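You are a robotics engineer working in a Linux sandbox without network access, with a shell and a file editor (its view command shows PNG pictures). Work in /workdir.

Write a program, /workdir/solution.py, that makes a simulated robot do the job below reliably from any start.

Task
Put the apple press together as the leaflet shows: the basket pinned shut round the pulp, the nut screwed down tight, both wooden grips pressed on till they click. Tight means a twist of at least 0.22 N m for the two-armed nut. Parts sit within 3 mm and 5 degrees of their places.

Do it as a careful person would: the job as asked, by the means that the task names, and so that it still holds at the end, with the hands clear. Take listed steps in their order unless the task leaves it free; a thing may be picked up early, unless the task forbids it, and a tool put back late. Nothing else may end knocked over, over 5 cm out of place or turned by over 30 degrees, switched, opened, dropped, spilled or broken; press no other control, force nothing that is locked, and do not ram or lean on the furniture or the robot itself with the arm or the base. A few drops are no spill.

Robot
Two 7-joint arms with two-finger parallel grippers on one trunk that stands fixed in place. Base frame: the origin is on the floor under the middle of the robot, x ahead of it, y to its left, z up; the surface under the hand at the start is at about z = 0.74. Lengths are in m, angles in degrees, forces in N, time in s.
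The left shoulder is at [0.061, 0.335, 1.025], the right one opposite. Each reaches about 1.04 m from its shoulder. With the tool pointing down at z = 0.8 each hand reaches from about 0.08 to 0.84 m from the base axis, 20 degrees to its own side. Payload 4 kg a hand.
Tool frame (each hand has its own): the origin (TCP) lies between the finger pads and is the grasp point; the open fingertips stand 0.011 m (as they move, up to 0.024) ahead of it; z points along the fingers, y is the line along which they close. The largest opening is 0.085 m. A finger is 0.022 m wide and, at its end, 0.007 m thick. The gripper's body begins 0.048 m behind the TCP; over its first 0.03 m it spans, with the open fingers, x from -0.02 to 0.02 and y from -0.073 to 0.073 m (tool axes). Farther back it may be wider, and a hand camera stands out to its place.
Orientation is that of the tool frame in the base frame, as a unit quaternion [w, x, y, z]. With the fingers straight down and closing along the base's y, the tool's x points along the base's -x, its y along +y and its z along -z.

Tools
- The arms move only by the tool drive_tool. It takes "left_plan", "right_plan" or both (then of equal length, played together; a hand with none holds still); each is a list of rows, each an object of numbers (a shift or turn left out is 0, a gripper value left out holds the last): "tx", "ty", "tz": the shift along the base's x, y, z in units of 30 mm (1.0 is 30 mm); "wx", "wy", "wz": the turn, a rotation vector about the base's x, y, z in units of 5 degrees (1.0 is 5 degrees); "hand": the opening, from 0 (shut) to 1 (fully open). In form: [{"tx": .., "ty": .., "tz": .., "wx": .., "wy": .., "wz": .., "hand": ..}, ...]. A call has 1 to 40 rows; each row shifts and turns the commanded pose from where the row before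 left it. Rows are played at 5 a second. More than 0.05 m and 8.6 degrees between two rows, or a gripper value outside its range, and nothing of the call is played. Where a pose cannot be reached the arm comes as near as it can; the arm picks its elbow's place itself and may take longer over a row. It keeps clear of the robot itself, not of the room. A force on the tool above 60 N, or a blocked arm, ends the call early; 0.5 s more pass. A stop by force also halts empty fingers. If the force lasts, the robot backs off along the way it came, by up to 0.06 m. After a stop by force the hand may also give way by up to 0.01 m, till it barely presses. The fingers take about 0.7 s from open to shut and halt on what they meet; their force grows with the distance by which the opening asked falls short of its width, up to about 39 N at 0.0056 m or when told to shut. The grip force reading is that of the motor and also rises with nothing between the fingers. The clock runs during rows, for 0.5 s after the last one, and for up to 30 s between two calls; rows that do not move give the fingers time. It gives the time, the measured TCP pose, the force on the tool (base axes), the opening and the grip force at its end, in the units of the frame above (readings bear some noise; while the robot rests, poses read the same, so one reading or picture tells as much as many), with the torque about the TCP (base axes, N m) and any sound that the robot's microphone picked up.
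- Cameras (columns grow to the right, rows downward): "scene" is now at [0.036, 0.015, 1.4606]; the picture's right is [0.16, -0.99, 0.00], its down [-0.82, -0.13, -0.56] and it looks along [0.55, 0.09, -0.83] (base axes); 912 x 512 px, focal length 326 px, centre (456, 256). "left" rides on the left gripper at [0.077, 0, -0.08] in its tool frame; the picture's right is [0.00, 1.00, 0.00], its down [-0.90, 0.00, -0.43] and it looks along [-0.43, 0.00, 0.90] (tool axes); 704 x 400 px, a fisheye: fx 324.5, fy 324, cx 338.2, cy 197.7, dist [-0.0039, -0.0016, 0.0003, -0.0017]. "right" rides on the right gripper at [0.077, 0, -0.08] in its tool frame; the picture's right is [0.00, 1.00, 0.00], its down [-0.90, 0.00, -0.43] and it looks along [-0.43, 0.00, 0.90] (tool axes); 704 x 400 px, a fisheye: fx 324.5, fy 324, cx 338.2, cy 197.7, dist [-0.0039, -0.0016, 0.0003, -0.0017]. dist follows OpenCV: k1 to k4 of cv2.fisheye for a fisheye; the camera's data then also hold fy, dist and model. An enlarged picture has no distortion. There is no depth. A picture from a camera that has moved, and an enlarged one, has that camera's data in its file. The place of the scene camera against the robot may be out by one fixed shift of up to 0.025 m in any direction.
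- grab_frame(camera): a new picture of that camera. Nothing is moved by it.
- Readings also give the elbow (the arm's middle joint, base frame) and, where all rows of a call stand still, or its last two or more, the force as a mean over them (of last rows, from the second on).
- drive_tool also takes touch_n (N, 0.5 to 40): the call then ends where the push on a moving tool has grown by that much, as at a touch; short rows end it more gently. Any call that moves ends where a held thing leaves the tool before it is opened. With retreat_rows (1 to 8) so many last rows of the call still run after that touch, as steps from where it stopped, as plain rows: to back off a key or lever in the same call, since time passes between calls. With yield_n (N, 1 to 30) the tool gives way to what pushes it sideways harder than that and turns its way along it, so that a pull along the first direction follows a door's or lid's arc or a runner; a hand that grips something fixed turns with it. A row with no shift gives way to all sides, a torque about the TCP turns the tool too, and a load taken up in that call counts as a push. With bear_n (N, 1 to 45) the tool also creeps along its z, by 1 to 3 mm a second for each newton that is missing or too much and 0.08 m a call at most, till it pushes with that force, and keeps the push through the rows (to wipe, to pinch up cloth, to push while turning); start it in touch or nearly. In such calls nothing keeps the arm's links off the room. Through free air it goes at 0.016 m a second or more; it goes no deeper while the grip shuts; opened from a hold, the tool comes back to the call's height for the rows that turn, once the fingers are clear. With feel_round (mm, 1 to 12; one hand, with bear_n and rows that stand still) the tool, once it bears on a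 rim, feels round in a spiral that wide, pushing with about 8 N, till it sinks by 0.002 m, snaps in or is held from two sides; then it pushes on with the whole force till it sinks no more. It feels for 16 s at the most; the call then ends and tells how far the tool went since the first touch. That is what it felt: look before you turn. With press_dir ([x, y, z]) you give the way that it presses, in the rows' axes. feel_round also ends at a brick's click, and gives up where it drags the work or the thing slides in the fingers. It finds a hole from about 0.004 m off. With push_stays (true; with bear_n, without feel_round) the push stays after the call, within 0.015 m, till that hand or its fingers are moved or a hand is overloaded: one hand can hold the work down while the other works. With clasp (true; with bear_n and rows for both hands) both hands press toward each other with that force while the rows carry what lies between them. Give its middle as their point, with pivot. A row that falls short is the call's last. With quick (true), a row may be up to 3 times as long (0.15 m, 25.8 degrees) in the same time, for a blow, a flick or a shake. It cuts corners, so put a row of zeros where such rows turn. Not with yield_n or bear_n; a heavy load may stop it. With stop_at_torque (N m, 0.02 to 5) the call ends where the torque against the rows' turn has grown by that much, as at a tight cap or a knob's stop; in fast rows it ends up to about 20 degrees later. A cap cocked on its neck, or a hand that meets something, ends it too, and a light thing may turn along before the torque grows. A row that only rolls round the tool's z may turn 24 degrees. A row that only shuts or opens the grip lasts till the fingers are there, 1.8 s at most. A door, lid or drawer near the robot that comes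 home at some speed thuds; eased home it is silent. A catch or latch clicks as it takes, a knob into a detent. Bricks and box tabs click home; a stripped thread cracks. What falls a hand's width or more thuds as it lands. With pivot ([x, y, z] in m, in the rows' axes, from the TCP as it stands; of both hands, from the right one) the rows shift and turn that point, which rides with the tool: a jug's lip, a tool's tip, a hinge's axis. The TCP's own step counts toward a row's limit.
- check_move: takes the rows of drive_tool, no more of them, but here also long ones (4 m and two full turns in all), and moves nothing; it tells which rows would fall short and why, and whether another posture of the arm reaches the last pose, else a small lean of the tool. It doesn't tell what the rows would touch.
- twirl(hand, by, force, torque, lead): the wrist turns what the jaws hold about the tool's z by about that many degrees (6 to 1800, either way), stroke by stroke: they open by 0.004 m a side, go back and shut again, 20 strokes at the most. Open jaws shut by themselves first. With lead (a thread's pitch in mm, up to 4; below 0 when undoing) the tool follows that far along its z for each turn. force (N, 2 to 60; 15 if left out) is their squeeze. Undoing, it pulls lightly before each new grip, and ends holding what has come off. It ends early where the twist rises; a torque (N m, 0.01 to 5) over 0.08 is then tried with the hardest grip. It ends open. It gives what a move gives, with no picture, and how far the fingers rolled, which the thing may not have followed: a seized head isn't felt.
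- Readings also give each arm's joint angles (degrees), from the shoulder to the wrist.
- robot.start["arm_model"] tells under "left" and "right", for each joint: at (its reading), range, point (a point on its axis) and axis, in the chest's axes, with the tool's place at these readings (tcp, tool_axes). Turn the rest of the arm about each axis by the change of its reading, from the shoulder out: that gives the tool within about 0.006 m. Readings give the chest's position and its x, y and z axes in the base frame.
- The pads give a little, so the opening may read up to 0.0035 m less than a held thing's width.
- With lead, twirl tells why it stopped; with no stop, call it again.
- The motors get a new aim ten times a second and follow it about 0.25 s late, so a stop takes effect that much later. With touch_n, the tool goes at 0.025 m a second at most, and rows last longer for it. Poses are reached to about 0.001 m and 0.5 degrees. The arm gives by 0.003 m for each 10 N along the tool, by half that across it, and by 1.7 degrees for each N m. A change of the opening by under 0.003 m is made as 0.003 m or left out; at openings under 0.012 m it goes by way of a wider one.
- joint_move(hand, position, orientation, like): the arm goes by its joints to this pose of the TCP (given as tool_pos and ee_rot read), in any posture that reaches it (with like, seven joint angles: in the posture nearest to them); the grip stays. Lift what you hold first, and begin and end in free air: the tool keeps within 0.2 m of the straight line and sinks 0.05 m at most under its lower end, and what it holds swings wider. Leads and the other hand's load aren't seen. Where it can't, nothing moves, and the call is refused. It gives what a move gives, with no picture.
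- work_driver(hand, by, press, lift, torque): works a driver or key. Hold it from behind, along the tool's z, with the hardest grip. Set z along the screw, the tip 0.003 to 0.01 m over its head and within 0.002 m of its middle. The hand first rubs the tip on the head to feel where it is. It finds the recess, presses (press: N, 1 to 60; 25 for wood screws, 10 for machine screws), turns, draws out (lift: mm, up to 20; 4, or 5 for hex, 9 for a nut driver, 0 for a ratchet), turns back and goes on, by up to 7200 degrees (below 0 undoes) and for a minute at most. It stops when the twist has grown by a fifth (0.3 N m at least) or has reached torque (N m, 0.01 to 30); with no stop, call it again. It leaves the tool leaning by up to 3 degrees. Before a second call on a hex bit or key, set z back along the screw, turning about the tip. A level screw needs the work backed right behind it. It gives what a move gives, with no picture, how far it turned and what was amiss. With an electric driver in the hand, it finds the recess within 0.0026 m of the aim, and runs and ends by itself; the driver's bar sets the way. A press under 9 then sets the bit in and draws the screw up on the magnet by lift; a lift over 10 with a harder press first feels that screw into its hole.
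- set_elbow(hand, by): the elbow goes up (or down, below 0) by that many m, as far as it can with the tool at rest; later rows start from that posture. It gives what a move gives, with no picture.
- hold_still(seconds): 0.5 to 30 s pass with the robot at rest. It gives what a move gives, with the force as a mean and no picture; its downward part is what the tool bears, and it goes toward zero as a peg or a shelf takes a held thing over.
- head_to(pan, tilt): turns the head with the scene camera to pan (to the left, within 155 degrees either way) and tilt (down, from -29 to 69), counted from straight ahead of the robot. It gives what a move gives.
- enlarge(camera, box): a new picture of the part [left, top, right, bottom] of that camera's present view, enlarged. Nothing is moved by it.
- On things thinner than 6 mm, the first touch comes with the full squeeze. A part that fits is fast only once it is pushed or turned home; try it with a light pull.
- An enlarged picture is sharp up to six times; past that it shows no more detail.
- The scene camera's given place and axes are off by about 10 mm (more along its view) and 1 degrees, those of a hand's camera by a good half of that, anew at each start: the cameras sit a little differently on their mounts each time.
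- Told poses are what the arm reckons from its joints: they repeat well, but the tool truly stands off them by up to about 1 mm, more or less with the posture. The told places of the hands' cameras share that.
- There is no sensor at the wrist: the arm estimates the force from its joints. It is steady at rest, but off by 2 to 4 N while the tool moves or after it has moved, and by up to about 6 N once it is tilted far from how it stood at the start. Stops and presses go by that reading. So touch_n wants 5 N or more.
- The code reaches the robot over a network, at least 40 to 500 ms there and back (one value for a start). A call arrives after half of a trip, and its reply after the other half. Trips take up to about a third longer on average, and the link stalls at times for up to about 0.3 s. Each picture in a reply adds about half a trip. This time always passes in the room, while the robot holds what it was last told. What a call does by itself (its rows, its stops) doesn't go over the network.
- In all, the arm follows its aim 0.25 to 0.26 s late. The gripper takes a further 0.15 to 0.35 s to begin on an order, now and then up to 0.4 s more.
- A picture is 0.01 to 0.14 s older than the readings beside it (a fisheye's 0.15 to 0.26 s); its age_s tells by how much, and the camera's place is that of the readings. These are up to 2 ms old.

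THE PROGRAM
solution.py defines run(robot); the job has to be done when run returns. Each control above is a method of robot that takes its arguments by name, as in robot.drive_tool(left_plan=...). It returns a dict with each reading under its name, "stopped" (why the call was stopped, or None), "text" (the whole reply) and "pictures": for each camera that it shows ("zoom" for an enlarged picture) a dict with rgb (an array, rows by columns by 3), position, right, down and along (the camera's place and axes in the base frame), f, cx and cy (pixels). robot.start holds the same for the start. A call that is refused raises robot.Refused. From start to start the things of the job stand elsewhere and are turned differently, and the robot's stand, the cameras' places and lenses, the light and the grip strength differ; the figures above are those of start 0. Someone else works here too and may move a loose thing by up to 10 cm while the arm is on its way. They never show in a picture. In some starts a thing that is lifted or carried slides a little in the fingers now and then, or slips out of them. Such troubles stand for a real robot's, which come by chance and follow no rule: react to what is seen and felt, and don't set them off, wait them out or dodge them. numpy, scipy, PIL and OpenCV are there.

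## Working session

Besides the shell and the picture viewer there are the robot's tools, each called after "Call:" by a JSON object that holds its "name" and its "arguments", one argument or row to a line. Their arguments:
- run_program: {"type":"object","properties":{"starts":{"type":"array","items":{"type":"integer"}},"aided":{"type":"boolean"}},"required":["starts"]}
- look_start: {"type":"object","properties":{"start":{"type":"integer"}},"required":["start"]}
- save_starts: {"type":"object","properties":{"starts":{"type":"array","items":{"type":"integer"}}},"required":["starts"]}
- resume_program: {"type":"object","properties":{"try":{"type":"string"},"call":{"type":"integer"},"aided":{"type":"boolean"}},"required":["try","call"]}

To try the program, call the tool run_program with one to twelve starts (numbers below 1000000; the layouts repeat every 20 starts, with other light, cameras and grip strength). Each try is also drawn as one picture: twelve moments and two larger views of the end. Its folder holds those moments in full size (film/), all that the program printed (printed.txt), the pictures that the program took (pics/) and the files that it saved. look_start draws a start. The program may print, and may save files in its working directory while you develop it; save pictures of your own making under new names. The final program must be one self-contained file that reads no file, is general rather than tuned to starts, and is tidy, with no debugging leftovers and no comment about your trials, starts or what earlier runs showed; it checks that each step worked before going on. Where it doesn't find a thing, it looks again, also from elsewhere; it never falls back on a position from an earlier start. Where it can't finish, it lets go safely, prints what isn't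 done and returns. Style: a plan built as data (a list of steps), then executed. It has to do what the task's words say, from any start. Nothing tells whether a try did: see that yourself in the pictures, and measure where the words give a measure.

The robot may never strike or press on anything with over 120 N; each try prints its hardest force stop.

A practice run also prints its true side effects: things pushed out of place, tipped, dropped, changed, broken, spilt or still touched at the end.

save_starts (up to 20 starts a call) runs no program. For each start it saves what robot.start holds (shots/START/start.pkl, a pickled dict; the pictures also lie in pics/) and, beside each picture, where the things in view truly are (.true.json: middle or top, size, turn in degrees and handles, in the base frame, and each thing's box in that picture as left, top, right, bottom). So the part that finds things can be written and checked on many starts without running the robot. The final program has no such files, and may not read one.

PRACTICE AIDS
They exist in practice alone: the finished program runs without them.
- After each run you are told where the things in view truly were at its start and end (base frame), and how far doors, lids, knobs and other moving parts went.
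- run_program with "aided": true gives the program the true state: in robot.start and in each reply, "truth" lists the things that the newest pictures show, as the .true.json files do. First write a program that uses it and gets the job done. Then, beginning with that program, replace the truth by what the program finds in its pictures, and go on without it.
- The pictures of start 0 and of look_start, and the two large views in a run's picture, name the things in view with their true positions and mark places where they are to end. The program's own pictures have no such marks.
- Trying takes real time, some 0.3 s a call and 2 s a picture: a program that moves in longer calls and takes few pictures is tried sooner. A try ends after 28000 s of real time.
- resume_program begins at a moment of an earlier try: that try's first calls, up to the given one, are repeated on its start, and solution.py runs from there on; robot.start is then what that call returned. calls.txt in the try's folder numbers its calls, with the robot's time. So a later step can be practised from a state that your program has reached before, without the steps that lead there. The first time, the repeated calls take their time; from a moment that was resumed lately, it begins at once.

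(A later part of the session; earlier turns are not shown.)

```bash
cd /workdir; cat dev/p1_shapes.py dev/p2_vision.py
```

```text
"""Puts the apple press together as its leaflet shows.

Every part is known by its shape and colours. The hand cameras find the parts by these models, on
the table, in the fingers and on the press. PLAN, at the end of the file, lists the leaflet's steps.
Lengths are in m and angles in degrees, unless a name or a comment says otherwise.
"""
from copy import copy
from dataclasses import dataclass
from functools import cache
from itertools import combinations, pairwise

import cv2
import numpy as np
from scipy.spatial import cKDTree
from scipy.spatial.transform import Rotation

MM = 0.001
TABLE = 0.74
X, Y, Z = np.eye(3)


# ---------------------------------------------------------------------------------------- poses

def pose(place=(0, 0, 0), turn=(0, 0, 0)):
    """A 4 x 4 pose from a place and a rotation vector."""
    result = np.eye(4)
    result[:3, :3] = Rotation.from_rotvec(np.asarray(turn, float), degrees=True).as_matrix()
    result[:3, 3] = place
    return result


def at(x, y, z, yaw=0):
    """A level pose, in mm."""
    return pose(np.array([x, y, z]) * MM, yaw * Z)


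def raised(frame, by):
    return pose(by * Z) @ frame


def levelled(frame, height):
    return raised(frame, height - frame[2, 3])


def pivoted(frame, point, turn):
    return pose(point, turn) @ pose(-point) @ frame


def inverse(frame):
    return np.linalg.inv(frame)


def carry(frame, points):
    """Points given in a frame, as seen from outside it."""
    return np.asarray(points) @ frame[:3, :3].T + frame[:3, 3]


def unit(vectors):
    return vectors / np.maximum(np.linalg.norm(vectors, axis=-1, keepdims=True), 1e-12)


def wrap(angle):
    return (angle + 180) % 360 - 180


def bearing(vector):
    return np.degrees(np.arctan2(vector[1], vector[0]))


def toward(angle):
    return np.array([np.cos(np.radians(angle)), np.sin(np.radians(angle)), 0])


def angle_between(a, b):
    return np.degrees(np.arccos(np.clip(unit(a) @ unit(b), -1, 1)))


def swing(a, b):
    """The rotation vector that takes direction a to direction b by the shortest way."""
    return unit(np.cross(a, b)) * angle_between(a, b)


def tilt(frame):
    return angle_between(frame[:3, 2], Z)


def apart(a, b):
    """The distance between two poses, seen from above."""
    return np.linalg.norm(a[:2, 3] - b[:2, 3])


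# --------------------------------------------------------------------------------------- shapes

@dataclass
class Piece:
    """A closed solid: a cross-section (second axis of grid) swept along a path (first axis)."""
    grid: np.ndarray
    colour: str
    traced: bool = True


def capped(grid):
    """Closes both ends of an open sweep."""
    first, last = (np.broadcast_to(end.mean(0), end.shape)[None] for end in (grid[0], grid[-1]))
    return np.concatenate([first, grid, last])


def lathe(colour, profile, at=(0, 0), arc=None, traced=True):
    """A solid of revolution; profile lists (radius, height) in mm, outward and then upward."""
    radius, height = np.array(profile, float).T
    start, end = arc or (0, 360)
    count = int(np.ceil((end - start) / 360 * (8 * np.sqrt(radius.max()) if traced else 20)))
    angles = np.radians(np.linspace(start, end, count + 1))[:, None]
    grid = np.stack([at[0] + radius * np.cos(angles), at[1] + radius * np.sin(angles),
                     height + 0 * angles], -1) * MM
    return Piece(capped(grid) if arc else grid[:-1], colour, traced)


def block(colour, xs, ys, zs, traced=True):
    """A box between the given bounds, in mm."""
    (x0, x1), (y0, y1), (z0, z1) = sorted(xs), sorted(ys), sorted(zs)
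    grid = [[(x0, y, z0), (x1, y, z0), (x1, y, z1), (x0, y, z1)] for y in (y0, y1)]
    return Piece(capped(np.array(grid, float) * MM), colour, traced)


def cover(quads, spacing):
    """Points all over some faces."""
    points = []
    for a, b, c, d in quads:
        s, t = (np.linspace(0, 1, 2 + int(np.linalg.norm(side) / spacing))[:, None] for side in (b - a, d - a))
        points += [(1 - k) * (a + s * (b - a)) + k * (d + s * (c - d)) for k in t]
    points = np.concatenate(points)
    return points[np.unique(np.round(points / spacing), axis=0, return_index=True)[1]]


class Shape:
    """The faces of some pieces, points on those faces, and points along the edges between them."""

    def __init__(self, *pieces, spacing=2 * MM):
        quads, colours, edges = [], [], []
        for piece in pieces:
            a = piece.grid
            b, d = np.roll(a, -1, 0), np.roll(a, -1, 1)
            corners = np.stack([a, b, np.roll(b, -1, 1), d], 2)
            area = np.cross(corners[:, :, 2] - a, d - b)
            real = np.linalg.norm(area, axis=2) > 1e-10
            normal = unit(area)
            quads.append(corners[real])
            colours += [piece.colour] * real.sum()
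            for end, axis in ((b, 1), (d, 0)) if piece.traced else ():
                keep = real & np.roll(real, 1, axis) & (np.linalg.norm(end - a, axis=2) > 1e-6)
                for p, q, n, m in zip(a[keep], end[keep], normal[keep], np.roll(normal, 1, axis)[keep]):
                    count = max(1, round(np.linalg.norm(q - p) / spacing)) if n @ m < 0.9999 else 0
                    edges += [(p + (q - p) * (i + 0.5) / count, unit(q - p), n, m, piece.colour)
                              for i in range(count)]
        self.quads, self.colours = np.concatenate(quads), np.array(colours)
        self.normals = unit(np.cross(self.quads[:, 2] - self.quads[:, 0], self.quads[:, 3] - self.quads[:, 1]))
        self.points, self.tangents, self.left, self.right, self.edge_colours = (
            np.array([edge[i] for edge in edges]) for i in range(5))
        self.corners, self.cloud = self.quads.reshape(-1, 3), cover(self.quads, 2 * spacing)
        self.middle = (self.corners.min(0) + self.corners.max(0)) / 2
        self.radius = np.linalg.norm(self.cloud - self.middle, axis=1).max()

    def facing(self, eye):
        return ((eye - self.quads[:, 0]) * self.normals).sum(1) > 0

    def hides(self, eye, points):
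        """Which points lie behind this shape, seen from eye (all in the shape's frame)."""
        front = self.facing(eye)
        quads, normals = self.quads[front] - eye, self.normals[front]
        rays = (points - eye).astype(np.float32)
        hit = rays @ normals.T < (quads[:, 0] * normals).sum(1) - 0.3 * MM
        for i in range(4):
            hit &= rays @ np.cross(quads[:, i], quads[:, (i + 1) % 4]).T.astype(np.float32) <= 0
        return hit.any(1)


def basket_half(eye_colour, low, high):
    eye = [(3.75, low), (8, low), (8, high), (5.3, high), (3.75, high - 1.3)]
    return Shape(
        *(lathe("wood", [(56.5, 0), (64, 0), (64, 85), (56.5, 85)], arc=(a - 8.8, a + 8.8))
          for a in range(-80, 81, 20)),
        *(lathe("black", [(64, z), (65.7, z), (65.7, z + 13), (64, z + 13)], arc=(-88, 88), traced=False)
          for z in (14, 58)),
        *(lathe(eye_colour, eye, at=(0, y)) for y in (-80, 80)),
        spacing=3 * MM)


def ring(colour, radius, height, bevel):
    return Shape(lathe(colour, [
        (9, 1.5), (10.5, 0), (radius - bevel, 0), (radius, bevel), (radius, height - bevel),
        (radius - bevel, height), (10.5, height), (9, height - 1.5)]))


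# The press's x axis points along the spout, a basket half's to its middle stave, the nut's along an arm.
PAN = Shape(
    lathe("red", [(87, 30), (92, 30), (92, 42.2), (87, 42.8)], arc=(6, 354)),
    lathe("red", [(0, 24), (88, 24), (88, 30), (0, 30)], traced=False),
    block("red", (88, 118), (-9, 9), (26, 30), traced=False),
    *(block("red", (91, 118.5), (side * 9, side * 12.5), (26, 40)) for side in (-1, 1)),
    lathe("pulp", [(0, 30), (54, 30), (54, 85), (49, 90), (0, 90)], traced=False),
    lathe("steel", [(0, 90), (7.8, 90), (7.8, 177), (0, 177)], traced=False),
    lathe("steel", [(0, 177), (8, 177), (8, 178), (5.5, 181.5), (0, 181.5)]),
    spacing=3 * MM)
SPOUT = Shape(block("red", (95, 118.5), (-12.5, 12.5), (26, 40)))
BLACK_HALF = basket_half("black", 45, 58.4)
RED_HALF = basket_half("red", 59.3, 73)
PIN = Shape(
    lathe("steel", [(0, 0), (1.5, 0), (3, 3), (3, 32), (0, 32)]),
    lathe("brass", [(0, 32), (7.5, 32), (7.5, 52), (5.5, 54), (0, 54)]), spacing=1 * MM)
HOLDER = Shape(block("wood", (-25, 25), (-25, 25), (0, 36)))
DISC = Shape(lathe("wood", [(9.2, 0), (54, 0), (54.3, 11.5), (53.5, 13), (20, 13), (20, 32), (9.2, 32)]))
SPACER = ring("brown", 25, 15, 1)
WASHER = ring("steel", 19, 8, 0.4)
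NUT = Shape(
    lathe("red", [(8.3, 0), (15.5, 0), (15.5, 24), (9.4, 24), (8.3, 22.8)]),
    *(block("red", (side * 15, side * 45), (-5.8, 5.8), (9, 17)) for side in (-1, 1)),
    *(lathe("red", [(0, 10), (9, 10), (9, 19), (0, 19)], at=(x, 0)) for x in (-53, 53)),
    *(lathe("steel", [(0, 19), (4, 19), (4, 38), (2.7, 40), (0, 40)], at=(x, 0)) for x in (-53, 53)))
GRIP = Shape(lathe("wood", [(4.3, 0), (10, 0), (10, 20), (12, 25), (12, 37), (9, 42), (0, 42), (0, 21), (4.3, 21)]),
             spacing=1.5 * MM)
LEAFLET = Shape(Piece(capped(np.array(
    [[(-96, y, 0), (-94, y, 0), (40, y, 265), (38, y, 265)] for y in (-210, 210)]) * MM), "paper"), spacing=10 * MM)


def fingertip(opening):
    """How far the fingertips stand ahead of the TCP: they swing on a link as they open."""
    return np.sqrt(0.0575 ** 2 - (opening / 2 - 0.0058) ** 2) - 0.0332


@cache
def hand_shape(opening, whole=True):
    """The fingers and the palm in the tool frame, at an opening in mm; with whole, also the wrist and camera."""
    gap, tip = opening / 2, fingertip(opening * MM) / MM
    boxes = [((-20, 20), (-40, 40), (-80, -48))]
    for side in (-1, 1):
        boxes += [((-11.5, 11.5), (side * gap, side * (gap + 8)), (tip - 20, tip)),
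                  ((-13, 13), (side * gap, side * (gap + 15)), (tip - 38, tip - 18)),
                  ((-19, 19), (side * gap, side * (gap + 33)), (tip - 62, tip - 38)),
                  ((-19, 19), (side * 20, side * (62 + 0.28 * gap)), (-80, tip - 62))]
    if whole:
        boxes += [((-40, 40), (-45, 45), (-140, -78)), ((-55, 55), (-55, 55), (-330, -140)),
                  ((40, 97), (-20, 20), (-115, -82)), ((40, 100), (-62, 62), (-190, -125))]
    return Shape(*(block("black", *box, traced=False) for box in boxes), spacing=4 * MM)


# --------------------------------------------------------------------------------------- vision

# Middle and spread of log(red / green), log(blue / green) and log(brightness), in a picture
# that is balanced so that the table reads TABLE_RGB.
TABLE_RGB = np.array([120, 150, 120])
COLOURS = {
    "table": ((-0.21, -0.21, -0.2), (0.035, 0.06, 0.6)),
    "wood": ((0.24, -0.5, -0.6), (0.1, 0.12, 0.6)),
    "brown": ((0.28, -0.31, -0.9), (0.12, 0.09, 0.35)),
    "red": ((0.88, -0.18, -1.0), (0.27, 0.12, 0.6)),
    "black": ((-0.06, -0.14, -1.8), (0.09, 0.1, 0.45)),
    "steel": ((-0.05, -0.15, -0.2), (0.04, 0.07, 0.5)),
    "brass": ((0.17, -1.15, -0.6), (0.16, 0.23, 0.6)),
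    "paper": ((-0.04, -0.13, 0.25), (0.05, 0.07, 0.3)),
}


def table_colour(rgb, expected=None):
    """The colour of the table in a picture: of its green pixels, or of those with the expected hue."""
    pixels = rgb[::4, ::4].reshape(-1, 3).astype(float)
    pixels = pixels[pixels.min(1) > 50]
    if expected is None:
        return np.median(pixels[pixels.argmax(1) == 1], 0)
    alike = pixels[np.ptp(np.log(pixels / expected), axis=1) < 0.06]
    return expected * np.median(alike / expected) if len(alike) > rgb.size / 500 else expected


def sample(image, pixels):
    flat = pixels.reshape(-1, pixels.shape[-2], 2).astype(np.float32)
    values = cv2.remap(image, flat, None, cv2.INTER_LINEAR, borderMode=cv2.BORDER_REPLICATE)
    return values.reshape(pixels.shape[:-1] + image.shape[2:])


class View:
    """An enlarged picture with its camera. mount corrects the camera's told pose; fingers is (shape, pose)."""

    def __init__(self, picture, mount, table, fingers):
        self.lens, self.mount, self.fingers = picture, mount, fingers
        self.told = np.eye(4)
        self.told[:3] = np.column_stack([picture[key] for key in ("right", "down", "along", "position")])
        self.rgb = cv2.GaussianBlur((picture["rgb"] * TABLE_RGB / table + 6).astype(np.float32), (0, 0), 0.9)
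        red, green, blue = np.moveaxis(self.rgb, 2, 0)
        self.features = np.log(np.stack([red / green, blue / green, (red + green + blue) / 408], 2))
        self.maps = {}

    @property
    def eye(self):
        return (self.told @ self.mount)[:3, 3]

    def project(self, points, change=np.eye(4)):
        lens, seen = self.lens, carry(inverse(self.told @ self.mount @ change), points)
        return seen[..., :2] / np.maximum(seen[..., 2:], MM) * lens["f"] + (lens["cx"], lens["cy"])

    def shows(self, points):
        pixels = self.project(points)
        return ((pixels > 3) & (pixels < np.array(self.rgb.shape[1::-1]) - 4)).all(-1)

    def likeness(self, colour):
        """How well each pixel agrees with a colour, from 0 to 1."""
        if colour not in self.maps:
            middle, spread = np.array(COLOURS[colour], np.float32)
            self.maps[colour] = 1 / (1 + ((((self.features - middle) / spread) ** 2).sum(2) / 7) ** 3)
        return self.maps[colour]


@dataclass
class Edges:
    """Points on the visible edges of a shape; rim marks those on its outline."""
    points: np.ndarray
    outward: np.ndarray
    colours: np.ndarray
    rim: np.ndarray


def some(items, most):
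    """About so many of the items, spread evenly but in step with no pattern among them."""
    return items[np.arange(len(items)) * 0.618034 % 1 * len(items) < most]


def visible_edges(view, shape, frame, most, blockers=()):
    eye = carry(inverse(frame), view.eye)
    rays = unit(eye - shape.points)
    left, right = (rays * shape.left).sum(1), (rays * shape.right).sum(1)
    rim = left * right < 0
    crease = (np.minimum(left, right) > 0.1) & ((shape.left * shape.right).sum(1) < 0.8)
    across = np.cross(shape.tangents, rays)
    chosen = np.flatnonzero((rim | crease) & (np.linalg.norm(across, axis=1) > 0.25))
    chosen = chosen[view.shows(carry(frame, shape.points[chosen]))] if blockers else chosen
    chosen = some(chosen, most)
    for other, place in [(shape, frame), *blockers]:
        there = inverse(place) @ frame
        chosen = chosen[~other.hides(carry(there, eye), carry(there, shape.points[chosen]))]
    across = unit(across[chosen])
    across *= np.sign((across * (shape.left + shape.right)[chosen]).sum(1) + 1e-9)[:, None]
    return Edges(shape.points[chosen], across, shape.edge_colours[chosen], rim[chosen])


def contrast(view, shape, frame, shifts, margin):
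    """For each shift of a shape: how well each of its colours ends, and the table begins, along its outline."""
    edges = visible_edges(view, shape, frame, 300)
    eye = carry(inverse(frame), view.eye)
    inside, outside = (edges.points + side * margin * edges.outward for side in (-1, 1))
    outline = edges.rim & shape.hides(eye, 2 * inside - eye) & ~shape.hides(eye, 2 * outside - eye)
    # Upright steel mirrors the table, so it only counts where there is nothing else.
    colours = set(edges.colours[outline]) - {"steel"} or set(edges.colours[outline])
    scores, weights = [np.zeros(len(shifts))], [1e-6]
    for colour in sorted(colours):
        group = np.flatnonzero(outline & (edges.colours == colour))
        weights.append(np.sqrt(len(group)))
        group = some(group, 32)
        inner, outer = (view.project(carry(frame, side[group]) + shifts[:, None]) for side in (inside, outside))
        own, other = view.likeness(colour), (1 - view.likeness(colour) + view.likeness("table")) / 2
        scores.append(np.log((sample(own, inner) * sample(other, outer)).mean(1) + 0.02))
    return np.exp(np.average(scores, 0, weights)) * bool(colours)


def grid(reach=0, step=1):
    """Level shifts on a square lattice that reaches so far each way."""
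    ticks = step * np.arange(-round(reach / step), round(reach / step) + 1)
    return np.stack(np.meshgrid(ticks, ticks, 0), -1).reshape(-1, 3)


def search(view, shape, frames, shifts, margin):
    """The best places of a shape among all frames and shifts, as (score, pose), best first."""
    found = []
    for frame in frames:
        scores = contrast(view, shape, frame, shifts, margin)
        for _ in range(3):
            best = scores.argmax()
            found.append((scores[best], pose(shifts[best]) @ frame))
            scores[np.linalg.norm(shifts - shifts[best], axis=1) < shape.radius] = -1
    distinct = []
    for score, frame in sorted(found, key=lambda item: -item[0]):
        middle = carry(frame, shape.middle)
        if all(np.linalg.norm(middle - carry(other, shape.middle)) > 0.6 * shape.radius for _, other in distinct):
            distinct.append((score, frame))
    return distinct


def match_edges(view, frame, edges, reach):
    """Looks across each edge for the picture's own. Gives pixels, normals, pixels a metre and strengths."""
    points = carry(frame, edges.points)
    pixels = view.project(points)
    normals = (view.project(carry(frame, edges.points + MM * edges.outward)) - pixels) / MM
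    scales = np.linalg.norm(normals, axis=1)
    normals = unit(normals)
    width = max(reach * np.median(scales), 1.5)
    steps = np.arange(-int(2 * width) - 8, int(2 * width) + 9) / 2
    line = pixels[:, None] + normals[:, None] * steps[:, None]
    rgb = sample(view.rgb, line)
    slope = np.linalg.norm(np.roll(rgb, -2, 1) - np.roll(rgb, 2, 1), axis=2)
    slope[:, :2] = slope[:, -2:] = 0
    strength = slope / (0.05 * rgb.mean(2) + 4)
    peak = (slope >= np.roll(slope, 1, 1)) & (slope >= np.roll(slope, -1, 1)) & (abs(steps) <= width)
    score = peak * strength ** 2 / (strength ** 2 + 1)
    for colour in np.unique(edges.colours):
        group = edges.colours == colour
        own = sample(view.likeness(colour) - 0.5 * view.likeness("table"), line[group])
        score[group] *= 0.6 + 0.25 * np.roll(own, 6, 1) - 0.15 * np.roll(own, -6, 1) * edges.rim[group, None]
    rows, best = np.arange(len(points)), (score * np.exp(-(steps / width) ** 2)).argmax(1).clip(1, len(steps) - 2)
    before, at, after = (slope[rows, best + i] for i in (-1, 0, 1))
    offsets = steps[best] + np.clip((before - after) / np.minimum(before - 2 * at + after, -1e-6), -1, 1) / 4
    return pixels + normals * offsets[:, None], normals, scales, score[rows, best] * view.shows(points)


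@dataclass
class Fit:
    """A pose, the share of the shape's edges that the pictures bear out, and the camera's correction."""
    frame: np.ndarray
    quality: float
    change: np.ndarray


def refine(views, shape, start, spread, axes=np.eye(4), blockers=(), reach=4 * MM, mount_spread=(0,) * 6):
    """Fits a shape's edges to pictures. spread: how far it may shift (mm) and turn about the given axes."""
    centre = axes.copy()
    centre[:3, 3] = carry(start, shape.middle)
    spreads = np.array([*spread, *mount_spread]) * np.tile([MM, MM, MM, 1, 1, 1], 2)
    free = np.eye(12)[spreads > 0] * spreads

    def unpack(values):
        v = values @ free
        return centre @ pose(v[:3], v[3:6]) @ inverse(centre) @ start, pose(v[6:9], v[9:])

    def misses(values):
        frame, change = unpack(values)
        return np.concatenate([((view.project(carry(frame, edges.points), change) - pixels) * normals).sum(1) / scales
                               for view, edges, (pixels, normals, scales, _) in matches])

    values = np.zeros(len(free))
    for width in np.repeat(np.geomspace(reach, 0.8 * MM, 5), 2):
        frame, change = unpack(values)
        matches = []
        for view in views:
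            moved = copy(view)
            moved.mount = view.mount @ change
            edges = visible_edges(moved, shape, frame, 700, [view.fingers, *blockers])
            if len(edges.points) < 8:
                return Fit(start, 0, np.eye(4))
            matches.append((view, edges, match_edges(moved, frame, edges, width)))
        scales, strengths = (np.concatenate([match[2][i] for match in matches]) for i in (2, 3))
        noise = np.maximum(width / 3, 0.6 / scales)
        slopes = np.array([misses(values + 1e-3 * step) - misses(values) for step in np.eye(len(free))]).T * 1e3
        for _ in range(3):
            miss = misses(values)
            weights = strengths / (noise ** 2 + miss ** 2) * 60 * len(views) / len(miss)
            values -= np.linalg.solve(slopes.T * weights @ slopes + np.eye(len(free)), slopes.T * weights @ miss + values)
    agreed = np.minimum(strengths / 0.4, 1) * (abs(misses(values)) < 0.4 * MM + 0.7 / scales)
    frame, change = unpack(values)
    return Fit(frame, agreed.mean(), change)


def locate_pan(views, around, reach):
    """The pan's pose, to a few mm, from pictures whose cameras may disagree by as much."""
    places = [search(view, PAN, [around], grid(reach, 3 * MM), 6 * MM)[0][1][:3, 3] for view in views]
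    spout = max(range(0, 360, 3), key=lambda yaw: sum(
        contrast(view, SPOUT, pose(place, yaw * Z), grid(), 5 * MM)[0] for view, place in zip(views, places)))
    return pose(np.mean(places, 0), spout * Z)
```

```bash
cd /workdir; cat dev/p3_motion.py; cat dev/dbg.py; cat dev/chaos.py; cat dev/lg.sh dev/build.sh
```

```text
# ---------------------------------------------------------------------------------------- hands

SHOULDERS = {"left": np.array([0.061, 0.335, 1.025]), "right": np.array([0.061, -0.335, 1.025])}
UPPER_ARM, FOREARM, WRIST_TO_TCP = 0.4208, 0.3143, 0.3095
CAMERA = pose((0.077, 0, -0.08)) @ pose(turn=-25.5 * Y) @ pose(turn=90 * Z)
WIDEST = 0.085
MIDLINE = 0.08  # each hand keeps to its own side of this y where it can
EASY_JOINTS = [-30, 20, 0, 80, 0, 85, 15]


class Trouble(Exception):
    """Something went wrong; another attempt may mend it."""


def pointing(yaw, pitch=0):
    """The tool pointing down with its camera toward yaw + 180; pitch leans its body away from the camera."""
    return pose(turn=yaw * Z) @ pose(turn=(180 + pitch) * Y)


def backed(tool, by):
    return tool @ pose(-by * Z)


def camera_over(point, height, yaw, pitch):
    """The tool's pose that has its camera straight over a point, at a height."""
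    tool = pointing(yaw, pitch)
    return pose(np.array([point[0], point[1], height]) - (tool @ CAMERA)[:3, 3]) @ tool


def camera_on(point, distance, tool):
    """A tool's pose, shifted so that its camera has a point at a distance, clear of the fingers."""
    return pose(point - carry(tool @ CAMERA, distance * unit(Z - 0.14 * Y))) @ tool


def lean_and_yaw(tool):
    lean = swing(-Z, tool[:3, 2])
    return lean, bearing(-(pose(turn=-lean) @ tool)[:3, 0])


def headroom(tool, opening):
    """How far a hand could sink before its fingertips touch the table or its body comes close to it."""
    corners = hand_shape(round(opening / MM)).corners
    return min(carry(tool, corners)[:, 2] - 0.06 * (fingertip(opening) - corners[:, 2])) - TABLE


def drive_row(start, end):
    shift = (end[:3, 3] - start[:3, 3]) / 0.03
    turn = Rotation.from_matrix(end[:3, :3] @ start[:3, :3].T).as_rotvec(degrees=True) / 5
    return dict(zip(("tx", "ty", "tz", "wx", "wy", "wz"), map(float, (*shift, *turn))))


class Hand:
    """One arm with its gripper and camera. readings is shared by both hands and holds the newest reply.

    load is the part in the fingers, hold its pose in the tool frame; snaps counts the snaps heard.
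    """

    def __init__(self, robot, side, readings):
        self.robot, self.side, self.readings = robot, side, readings
        self.shoulder = SHOULDERS[side]
        self.mount = np.eye(4)
        self.table = table_colour(readings["pictures"][side]["rgb"])
        self.load = self.hold = None
        self.snaps = 0

    @property
    def tool(self):
        w, x, y, z = self.readings[f"{self.side}_ee_rot"]
        return pose(self.readings[f"{self.side}_tool_pos"], Rotation.from_quat([x, y, z, w]).as_rotvec(degrees=True))

    @property
    def opening(self):
        return self.readings[f"{self.side}_grip_width"]

    @property
    def body(self):
        """Points all over the hand and its load, in the tool frame."""
        points = hand_shape(round(self.opening / MM)).cloud
        return np.concatenate([points, carry(self.hold, self.load.shape.cloud)]) if self.load else points

    @property
    def joints(self):
        return self.readings[f"{self.side}_joint angles"]

    @property
    def twisted(self):
        """Whether the shoulder has wound itself round toward the end of its range."""
        return max(abs(self.joints[0]), abs(self.joints[2])) > 120

    def easy_yaw(self, point):
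        """The tool's yaw over a point that leaves the last joint in the middle of its range."""
        return bearing(point[:2] - self.shoulder[:2]) + 180

    def wrist(self, tool):
        """Roughly how far the last joint stands from the middle of its range at a pose."""
        return wrap(lean_and_yaw(tool)[1] - self.easy_yaw(tool[:3, 3]))

    def strain(self, tool):
        """How hard a pose is on the arm; over 2 it is too near the trunk, or the end of its reach or of a joint."""
        wrist = backed(tool, WRIST_TO_TCP)[:3, 3]
        stretch, along = np.linalg.norm(wrist - self.shoulder), unit(wrist - self.shoulder)
        across = max((MIDLINE - wrist[1]) * np.sign(self.shoulder[1]), 0)
        from_trunk = max(np.hypot(wrist[0], max(abs(wrist[1]) - 0.3, 0)), 0.05)
        cosine = np.clip((FOREARM ** 2 + stretch ** 2 - UPPER_ARM ** 2) / (2 * FOREARM * stretch), -1, 1)
        forearm = cosine * along - np.sqrt(1 - cosine ** 2) * unit(Z - along * along[2])
        bend, roll = angle_between(forearm, tool[:3, 2]), self.wrist(tool)
        return (((stretch - 0.495) / 0.21) ** 8 + ((bend - 62) / 45) ** 8 + (roll / 130) ** 8
                + (roll / 300) ** 2 + (across / 0.22) ** 2 + (0.16 / from_trunk) ** 6)

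    def call(self, control, **arguments):
        """Calls a control of the robot, and notices when the load is lost."""
        try:
            reply = getattr(self.robot, control)(**arguments)
        except self.robot.Refused as refusal:
            raise Trouble(f"{control} was refused: {refusal}") from refusal
        self.readings.update(reply)
        self.snaps += any("heard" in line and "snap" in line for line in reply["text"].splitlines())
        if part := self.load:
            part.frame = self.tool @ self.hold
            if self.opening < 3 * MM or "left the tool" in reply["text"]:
                self.load, part.known = None, False
                raise Trouble(f"the {part.name} slipped out of the fingers")
        return reply

    def drive(self, rows, **options):
        """Plays some rows. Tells whether they all ran, with no stop and none out of reach."""
        reply = self.call("drive_tool", **{f"{self.side}_plan": rows}, **options)
        return not reply["stopped"] and "out of reach" not in reply["text"]

    def path(self, start, goal, step):
        """Poses along a straight line, turning the way round that the wrist's range allows."""
        (lean, yaw), (last_lean, last_yaw) = lean_and_yaw(start), lean_and_yaw(goal)
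        shift, turn = goal[:3, 3] - start[:3, 3], wrap(last_yaw - yaw)
        if abs(turn) > 20:
            rough = self.wrist(goal) - self.joints[6] * (1 if self.side == "right" else -1)
            turn = rough + wrap(turn - rough)
        count = int(max(np.linalg.norm(shift) / step, (abs(turn) + np.linalg.norm(last_lean - lean)) / 8)) + 1
        return [pose(start[:3, 3] + k * shift, lean + k * (last_lean - lean)) @ pointing(yaw + k * turn)
                for k in np.linspace(0, 1, count + 1)]

    def follow(self, goals, step, **options):
        """Goes straight from goal to goal and settles. Tells whether it got through without a stop."""
        poses = [self.tool]
        for goal in goals:
            poses += self.path(poses[-1], goal, step)[1:]
        rows = [drive_row(*pair) for pair in pairwise(poses + poses[-1:] * 2)]
        return all(self.drive(rows[i:i + 40], **options) for i in range(0, len(rows), 40))

    def move(self, *goals, step=0.02):
        if not self.follow(goals, step):
            raise Trouble(f"the {self.side} arm was stopped on its way")

    def feel(self, goal, step=3 * MM, force=6):
        """Goes slowly toward a pose until it touches something. Gives the distance that is left."""
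        self.follow([goal], step, touch_n=force)
        return np.linalg.norm(goal[:3, 3] - self.tool[:3, 3])

    def jump(self, goal):
        """Goes to a pose by the joints and into an easy posture, on a way that isn't known beforehand."""
        x, y, z, w = map(float, Rotation.from_matrix(goal[:3, :3]).as_quat())
        self.call("joint_move", hand=self.side, position=goal[:3, 3].tolist(), orientation=[w, x, y, z],
                  like=EASY_JOINTS)

    def roll(self, by, step=6, **options):
        """Turns about the vertical. Tells whether it got through without a stop."""
        count = int(abs(by) / step) + 1
        return self.drive([{"wz": float(by / count / 5)}] * count + [{"wz": 0.0}], **options)

    def spread(self, opening):
        self.load = None
        self.drive([{"hand": float(min(opening / WIDEST, 1))}])

    def look(self, point, half):
        """An enlarged picture that shows a point and so much room round it."""
        seen = carry(inverse(self.tool @ CAMERA), point)
        middle = (338, 198) + 324 * unit(seen[:2]) * np.radians(angle_between(seen, Z))
        size = np.clip(324 * np.arctan(half / np.linalg.norm(seen)), 45, 200)
        middle = np.clip(middle, size, np.array([704, 400]) - size)
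        reply = self.call("enlarge", camera=self.side, box=[int(edge) for edge in (*middle - size, *middle + size)])
        picture = reply["pictures"]["zoom"]
        fingers = hand_shape(round(self.opening / MM), False), self.tool
        return View(picture, self.mount, table_colour(picture["rgb"], self.table), fingers)


class Room:
    """The free room over the table between some things, given as (shape, pose)."""

    def __init__(self, things):
        self.tree = cKDTree(np.concatenate([carry(frame, shape.cloud) for shape, frame in things] + [-Z[None]]))
        self.crowdings = {}

    def gaps(self, points, most):
        return np.minimum(self.tree.query(points, distance_upper_bound=most)[0], most)

    def clear(self, tool, body, margin):
        """The lowest pose, from this one up, at which a body keeps a margin from everything."""
        while True:
            points = carry(tool, body)
            if min(self.gaps(points, margin).min(), points[:, 2].min() - TABLE) >= margin:
                return tool
            tool = raised(tool, 0.007)

    def crowding(self, tool, width, opening):
        """How cramped a hand is that opens from a width: 0 with room to spare, infinite where it would touch."""
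        key = (*tool[:3].round(3).flat, width, opening)
        if key not in self.crowdings:
            self.crowdings[key] = np.inf
            if headroom(tool, width) > -2.5 * MM:
                cloud = hand_shape(round(opening / MM)).cloud
                gaps = self.gaps(carry(tool, cloud[cloud[:, 2] < fingertip(opening) - 6 * MM]), 0.015)
                if gaps.min() > 3 * MM:
                    self.crowdings[key] = 300 * ((0.015 - gaps) ** 2).sum()
        return self.crowdings[key]


# ===== development wrapper =====
import pickle as _pk, time as _tm, traceback as _tb, os as _os
np.set_printoptions(precision=2, suppress=True, linewidth=220)
_ST = {"t": 0.0, "truth": None, "n": 0, "rec": [], "log": "log.txt", "pics": 0}
def note(*a):
    with open(_ST["log"], "a") as f: __import__("builtins").print("%6.1f" % _ST["t"], *a, file=f)
def _truth_frame(t):
    n=t['name']; c=np.array([*t['centre'][:2],t['foot_top_z'][0]]); y=t['yaw']
    if 'pan' in n: return 'PAN',pose(c+.0131*toward(y+90),Z*(y-90))
    if 'half' in n: return ('BLACK_HALF' if 'black' in n else 'RED_HALF'),pose(c-.028*toward(y+90),Z*(y+90))
    for k,s in (('holder','HOLDER'),('brass','PIN'),('disc','DISC'),('spacer','SPACER'),('washer','WASHER'),('nut','NUT'),('grip','GRIP'),('leaflet','LEAFLET')):
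        if k in n: return s,pose(c,Z*(y+90*(s=='LEAFLET')))
    return None,None
def _watch(r):
    seen = _ST.setdefault("seen", [])
    for t in r["truth"]:
        c = np.array(t["centre"]); same = [u for u in seen if u["name"] == t["name"]]
        near = min(same, key=lambda u: np.linalg.norm(c - u["centre"]), default=None)
        if near and np.linalg.norm(c - near["centre"]) < .004 and abs(near["tilt"] - t["tilt"]) < 4: continue
        held = any(h + "_tool_pos" in r and r[h + "_grasp_force"] > 8 and np.linalg.norm(c - r[h + "_tool_pos"]) < .075 for h in ("left", "right"))
        if held or "left_tool_pos" not in r: continue
        if _ST["n"] > 40: note("      TRUTH", t["name"], np.round(c * 1000), "tilt", t["tilt"], "yaw", t["yaw"], "foot", t["foot_top_z"][0])
        seen.append(t)
class _Spy:
    def __init__(s, robot): s._r = robot; s.start = robot.start; s.Refused = getattr(robot, "Refused", RuntimeError)
    def __getattr__(s, name):
        def f(**k):
            r = getattr(s._r, name)(**k); _ST["n"] += 1; _ST["t"] = r.get("time_s", _ST["t"])
            if r.get("truth"): _ST["truth"] = r["truth"]; _watch(r)
            q = dict(r); q["pictures"] = {c: {**p, "rgb": cv2.imencode(".png", p["rgb"], [cv2.IMWRITE_PNG_COMPRESSION, 1])[1]} for c, p in (r.get("pictures") or {}).items()}
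            _ST["rec"].append((name, k, q))
            h = k.get("hand") or k.get("camera") or ("left" if "left_plan" in k else "right")
            extra = [l[:150] for l in r["text"].split("\n") if l and not l.startswith(("left_", "right_", "chest", "head", "time_s", "left joints", "right joints"))]
            if name == "enlarge": return r
            if h + "_tool_pos" not in r: note("#%d" % _ST["n"], name, extra); return r
            w, x, y, z = r[h + "_ee_rot"]; T = pose(r[h + "_tool_pos"], Rotation.from_quat([x, y, z, w]).as_rotvec(degrees=True)); l, yw = lean_and_yaw(T)
            o = {a: b for a, b in k.items() if not a.endswith("_plan") and a != "hand"}
            note("    #%d" % _ST["n"], name[:5], h[0], np.round(T[:3, 3] * 1000, 1), "yaw %.1f lean %.1f" % (yw, np.linalg.norm(l)), "F", r[h + "_ft_force"], "w", r[h + "_grip_width"], "j7", r[h + "_joint angles"][6], o or "", extra or "")
            return r
        return f
_refine = refine
def refine(views, shape, start, *a, **k):
    t0 = _tm.time(); fit = _refine(views, shape, start, *a, **k)
    nm = [n for n, s in globals().items() if s is shape and n.isupper()]; nm = nm[0] if nm else "?"; out = ""
    c = [(t, _truth_frame(t)[1]) for t in _ST["truth"] or [] if _truth_frame(t)[0] == nm]
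    if c:
        t, T = min(c, key=lambda x: np.linalg.norm(x[1][:3, 3] - fit.frame[:3, 3]))
        out = "| true-err %s yaw %.1f truetilt %s" % (np.round((fit.frame[:3, 3] - T[:3, 3]) * 1000, 1), wrap(bearing(fit.frame[:3, 0]) - bearing(T[:3, 0])), t["tilt"])
    note("  fit #%d" % _ST["n"], nm, "q %.2f" % fit.quality, np.round(fit.frame[:3, 3] * 1000, 1), "yaw %.1f tilt %.1f" % (bearing(fit.frame[:3, 0]), tilt(fit.frame)), "d", np.round((fit.frame[:3, 3] - start[:3, 3]) * 1000, 1), out)
    if "hook" in _ST: _ST["hook"](views, shape, start, fit, a, k)
    return fit
_print = __import__("builtins").print
def print(*a):
    _print(*a)
    if _ST.get("live"): note("SAY", *a)
def _wrap(cls, name, show):
    f = getattr(cls, name)
    def g(s, *a, **k):
        t0 = _tm.process_time(); r = f(s, *a, **k); note("  >", name, *show(s, a, k, r), "cpu %.1f" % (_tm.process_time() - t0)); return r
    setattr(cls, name, g)
def _acc(s, a, k, r):
    view, part, fit = a[:3]
    n = [len(visible_edges(view, part.shape, fit.frame, 300, b).points) for b in ([view.fingers, *s.scenery(part)], ())]
    return part.name, "%.2f" % r, "q %.2f" % fit.quality, "score %.2f" % contrast(view, part.shape, fit.frame, grid(), .7 * part.kind.margin * MM)[0], "share %.2f" % (n[0] / max(n[1], 1)), "tilt %.0f" % tilt(fit.frame), np.round(carry(fit.frame, part.shape.middle) * 1000), k or ""
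_wrap(Bench, "evidence", _acc)
_wrap(Bench, "inspect", lambda s, a, k, r: (a[0].name, r, a[0].middle * 1000, "tilt %.0f" % tilt(a[0].frame)))
_wrap(Bench, "sits", lambda s, a, k, r: (a[0].name, r, (inverse(s.seat_pose(a[1])) @ a[0].frame)[:3, 3] * 1000, "tilt %.1f" % tilt(a[0].frame)))
_wrap(Bench, "see_load", lambda s, a, k, r: (r, inverse(s.hand.hold)[:3, 3] * 1000))
_wrap(Bench, "plan", lambda s, a, k, r: (a[0].name, r and (r[0].side, "pitch %.0f" % (180 - tilt(r[1].tool)), "wrist %.0f" % r[0].wrist(a[0].frame @ r[1].tool), "strain %.2f" % r[0].strain(a[0].frame @ r[1].tool))))
_attempt = attempt
def attempt(bench, action, *a):
    def f(bench, *a):
        note("STEP", action.__name__, a[:1], bench.setbacks, "call", _ST["n"])
        _ST.setdefault("states", []).append(dict(n=_ST["n"], step=[i for i, s in enumerate(PLAN) if s[1] is action and s[2][:1] == a[:1]], parts={k: (p.frame, p.known, p.fitted) for k, p in bench.parts.items()}, mounts={k: h.mount for k, h in bench.hands.items()}, tables={k: h.table for k, h in bench.hands.items()}, hand=bench.hand and bench.hand.side))
        return action(bench, *a)
    return _attempt(bench, f, *a)
_run = run
def run(robot):
    _ST["live"] = True
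    try: _run(_Spy(robot))
    except Exception: note(_tb.format_exc()); _print(_tb.format_exc())
    finally:
        if "hook" not in _ST: _pk.dump((dict(robot.start), _ST["rec"]), open("rec.pkl", "wb")); _pk.dump(_ST.get("states"), open("states.pkl", "wb"))


# ===== dev: forced drops =====
_CH = dict(p=0.6, lo=0.115, hi=9, done=set(), rng=None, names=None)
_lower0, _drive0 = Bench.lower, Hand.drive
def _lower(s, seat):
    h, name = s.hand, s.hand.load.name
    if _CH["rng"] is None: _CH["rng"] = np.random.default_rng(int(h.robot.start["pictures"]["scene"]["rgb"].sum()) + _CH.get("seed", 0))
    if name not in _CH["done"] and (not _CH["names"] or name in _CH["names"]) and _CH["rng"].random() < _CH["p"]: _CH["armed"] = s
    _CH["done"].add(name)
    try: _lower0(s, seat)
    finally: _CH["armed"] = None
def _drive(h, rows, **o):
    b = _CH.get("armed")
    if b and h.load:
        _CH["armed"] = b if len(rows) == 40 else None
        P = h.load.middle + np.cumsum([[r.get(k, 0) * .03 for k in ("tx", "ty", "tz")] for r in rows], 0)
        d = np.linalg.norm(P[:, :2] - b.pan.frame[:2, 3], axis=1) - (0.04 if "half" in h.load.name and _CH["lo"] > .1 else 0)
        ok = [i for i in range(len(rows) - 2) if _CH["lo"] < d[min(i + 2, len(d) - 1)] < _CH["hi"]]
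        if ok:
            k = int(_CH["rng"].choice(ok)); rows = [dict(r) for r in (rows + [{"tx": 0.}] * 6)[:min(k + 7, 40)]]
            rows[k]["hand"] = float((h.opening + .007) / WIDEST); rows[min(k + 4, len(rows) - 1)]["hand"] = 0.
            note("CHAOS", h.load.name, "row", k, np.round(P[k + 2] * 1000), "r %.0f" % (d[k + 2] * 1000))
            part = h.load; _drive0(h, rows); h.load = None; part.known = False
            raise Trouble("the %s was dropped" % part.name)
    return _drive0(h, rows, **o)
Bench.lower, Hand.drive = _lower, _drive
# lg.sh RUN START [width]: log without plain moves
grep -v "^ *[0-9.]*     #[0-9]* drive.*j7 [-0-9.]*  *$" /workdir/runs/$(printf %03d $1)_start$2/log.txt | sed 's/np.float32//g; s/the force on the tool changed by as much as was asked.*/TOUCH/; s/stopped in row//; s/true-err/E/; s/truetilt/tt/' | cut -c1-${3:-200}
cd /workdir/dev; cat p1_shapes.py p2_vision.py p3_motion.py p4_job.py "$@" dbg.py > ../solution.py; python -c "exec(open('../solution.py').read()); print('ok', CAMERA)"
```

```bash
cd /workdir; sed -n 285,400p dev/p4_job.py
```

```text
    def sight(self, part, frame, postures):
        view = self.look_at(part, frame)
        return view, part, self.recognise([view], part, frame, postures)

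    def inspect(self, part, frame, postures):
        """Looks from two sides whether a part is at about this pose; it may lean on something or lie on top of it."""
        middle, views = carry(frame, part.shape.middle), []
        hand = self.use(self.nearer_hand(middle))
        tools = {side: min((camera_on(middle, 0.2 + part.shape.radius, pose(turn=25 * toward(side)) @ pointing(yaw, 18))
                            for yaw in ROUND), key=hand.strain) for side in range(0, 360, 30)}
        costs = {side: hand.strain(tool) - 5 * self.exposure(part, frame, (tool @ CAMERA)[:3, 3]) + self.whim()
                 for side, tool in tools.items()}
        pairs = [pair for pair in combinations(costs, 2) if abs(wrap(pair[0] - pair[1])) >= 90]
        for side in sorted(min(pairs, key=lambda pair: costs[pair[0]] + costs[pair[1]]), key=costs.get):
            self.travel(tools[side], hovering=True)
            views.append(self.look_at(part, frame))
        fit = self.recognise(views, part, frame, postures)
        if fit.quality < 0.9:
            turns = [0 * Z] + [angle * toward(side) for angle in (20, 40) for side in range(0, 360, 45)]
            leaning = [self.fit(views, part, pivoted(fit.frame, carry(fit.frame, part.shape.middle), turn),
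                                (8, 8, 8, 15, 15, 15), reach=8 * MM) for turn in turns]
            fit = best_fit([fit, *leaning], lead=0.04)
        return not self.is_taken(part, fit.frame) and any(self.accept(view, part, fit) for view in views)

    def spot(self, view, part, around, fallen):
        """Searches a wide picture round a point of the table, and looks closely at the likeliest places."""
        pins = [frame for shape, frame in self.scenery() if shape is PIN]
        sockets = [frame @ at(0, 0, 4) for shape, frame in self.scenery() if shape is HOLDER and part.shape is PIN
                   and view.shows(frame[:3, 3]) and all(apart(frame, pin) > 0.01 for pin in pins)]
        if any(self.accept(*self.sight(part, socket, [])) for socket in sockets):
            return True
        postures = [rests for rests in (part.kind.rests, *part.kind.falls * fallen) if rests]
        frames = [pose((*around, 0)) @ rest for rests in postures for rest in rests]
        margin = part.kind.margin * MM
        places = [frame for score, frame in search(view, part.shape, frames, grid(0.2, 1.3 * margin), margin)[:12]
                  if score > 0.22 and not self.is_taken(part, frame) and self.exposure(part, frame, view.eye) > 0.25]
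        sightings = (self.sight(part, frame, postures) for frame in places[:8])
        if not fallen:
            return any(self.accept(*sighting) for sighting in sightings)
        hints = [(self.evidence(*sighting, doubt=0.15), sighting[2].frame) for sighting in sightings]
        hints.sort(key=lambda hint: -hint[0])
        return any(self.inspect(part, frame, postures) for evidence, frame in hints[:2] if evidence)

    def find(self, parts, spots, fallen=False):
        """Looks down on one spot of the table after another until all these parts are known."""
        for spot in spots:
            if all(part.known for part in parts):
                return
            view = self.overlook(spot)
            for part in parts:
                if not part.known:
                    self.spot(view, part, spot, fallen)

    def find_again(self, part):
        """Searches for a part that has moved or fallen, in widening circles from where it was."""
        last = self.pan.middle[:2] if part.frame is None else np.clip(part.middle[:2], (0.32, -0.42), (0.68, 0.55))
        spots = [last, *sorted(OVERLOOKS, key=lambda spot: np.linalg.norm(spot - last))]
        holders = [other for other in self.parts.values()
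                   if other.shape is HOLDER and other.known and np.linalg.norm(other.middle[:2] - last) < 0.02]
        for holder in holders:
            holder.known = False
        self.find([*holders, part], spots[:2], fallen=True)
        self.find([part], spots[2:], fallen=True)
        if not part.known:
            raise Trouble(f"the {part.name} is nowhere to be seen")

    def move_pan(self, frame):
        change = frame @ inverse(self.pan.frame)
        for part in self.parts.values():
            if part.fitted or part is self.pan:
                part.frame = change @ part.frame

    def see_press(self):
        """Looks at the press from where the hand is, and brings its pose up to date.

        Once the nut is on, the pan's turn no longer matters and is left as it is: the nut's own is measured.
        """
        pan, last = self.pan, self.pan.frame
        for _ in range(2):
            view = self.hand.look(carry(pan.frame, 0.08 * Z), 0.13)
            fit = self.fit([view], pan, pan.frame, (4, 4, 0, 0, 0, 0 if self.parts["nut"].fitted else 2))
            if fit.quality > pan.kind.proof:
                self.move_pan(fit.frame)
                return view
            self.move_pan(locate_pan([self.hand.look(last[:3, 3], 0.25)], last, 0.12))
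        self.move_pan(last)
        raise Trouble("the pan isn't where it was")

    def view_press(self):
        """Brings the camera over the press, turning the hand no more than is needed, and looks through open fingers."""
        hand = self.hand
        yaw = lean_and_yaw(hand.tool)[1]
        tools = {turn: camera_over(self.pan.frame[:3, 3], 1.11, yaw + turn, 20) for turn in range(-180, 180, 15)}
        self.travel(tools[min(tools, key=lambda turn: hand.strain(tools[turn]) + abs(turn) / 200 + self.whim())])
        hand.spread(WIDEST)
        return self.see_press()

    def see_upright(self, view, part, frame):
        """Fits a part that stands on the press at about this pose, however it is turned."""
        turned = [frame @ at(0, 0, 0, yaw) for yaw in part.kind.turns]
        likeliest = search(view, part.shape, turned, grid(), part.kind.margin * MM)[0][1]
        return best_fit(self.fit([view], part, start, (3, 3, 2, 2, 2, 8)) for start in (frame, likeliest))

    def seat_pose(self, seat):
        return self.parts[seat.base].frame @ seat.place

    def sits(self, part, seat):
        """Looks whether a part sits on its seat; if it does, it counts as a part of the press from then on."""
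        view, place = self.view_press(), self.seat_pose(seat)
        yaw = bearing((inverse(place) @ part.frame)[:3, 0]) if len(part.kind.turns) > 1 else 0
        place = place @ at(0, 0, 0, yaw)
        fit = best_fit((self.see_upright(view, part, raised(place, lift * MM)) for lift in (0, 8, 16)), lead=0.06)
        part.known = fit.quality > 0.55
        if not part.known:
            return False
        error = inverse(place) @ fit.frame
```

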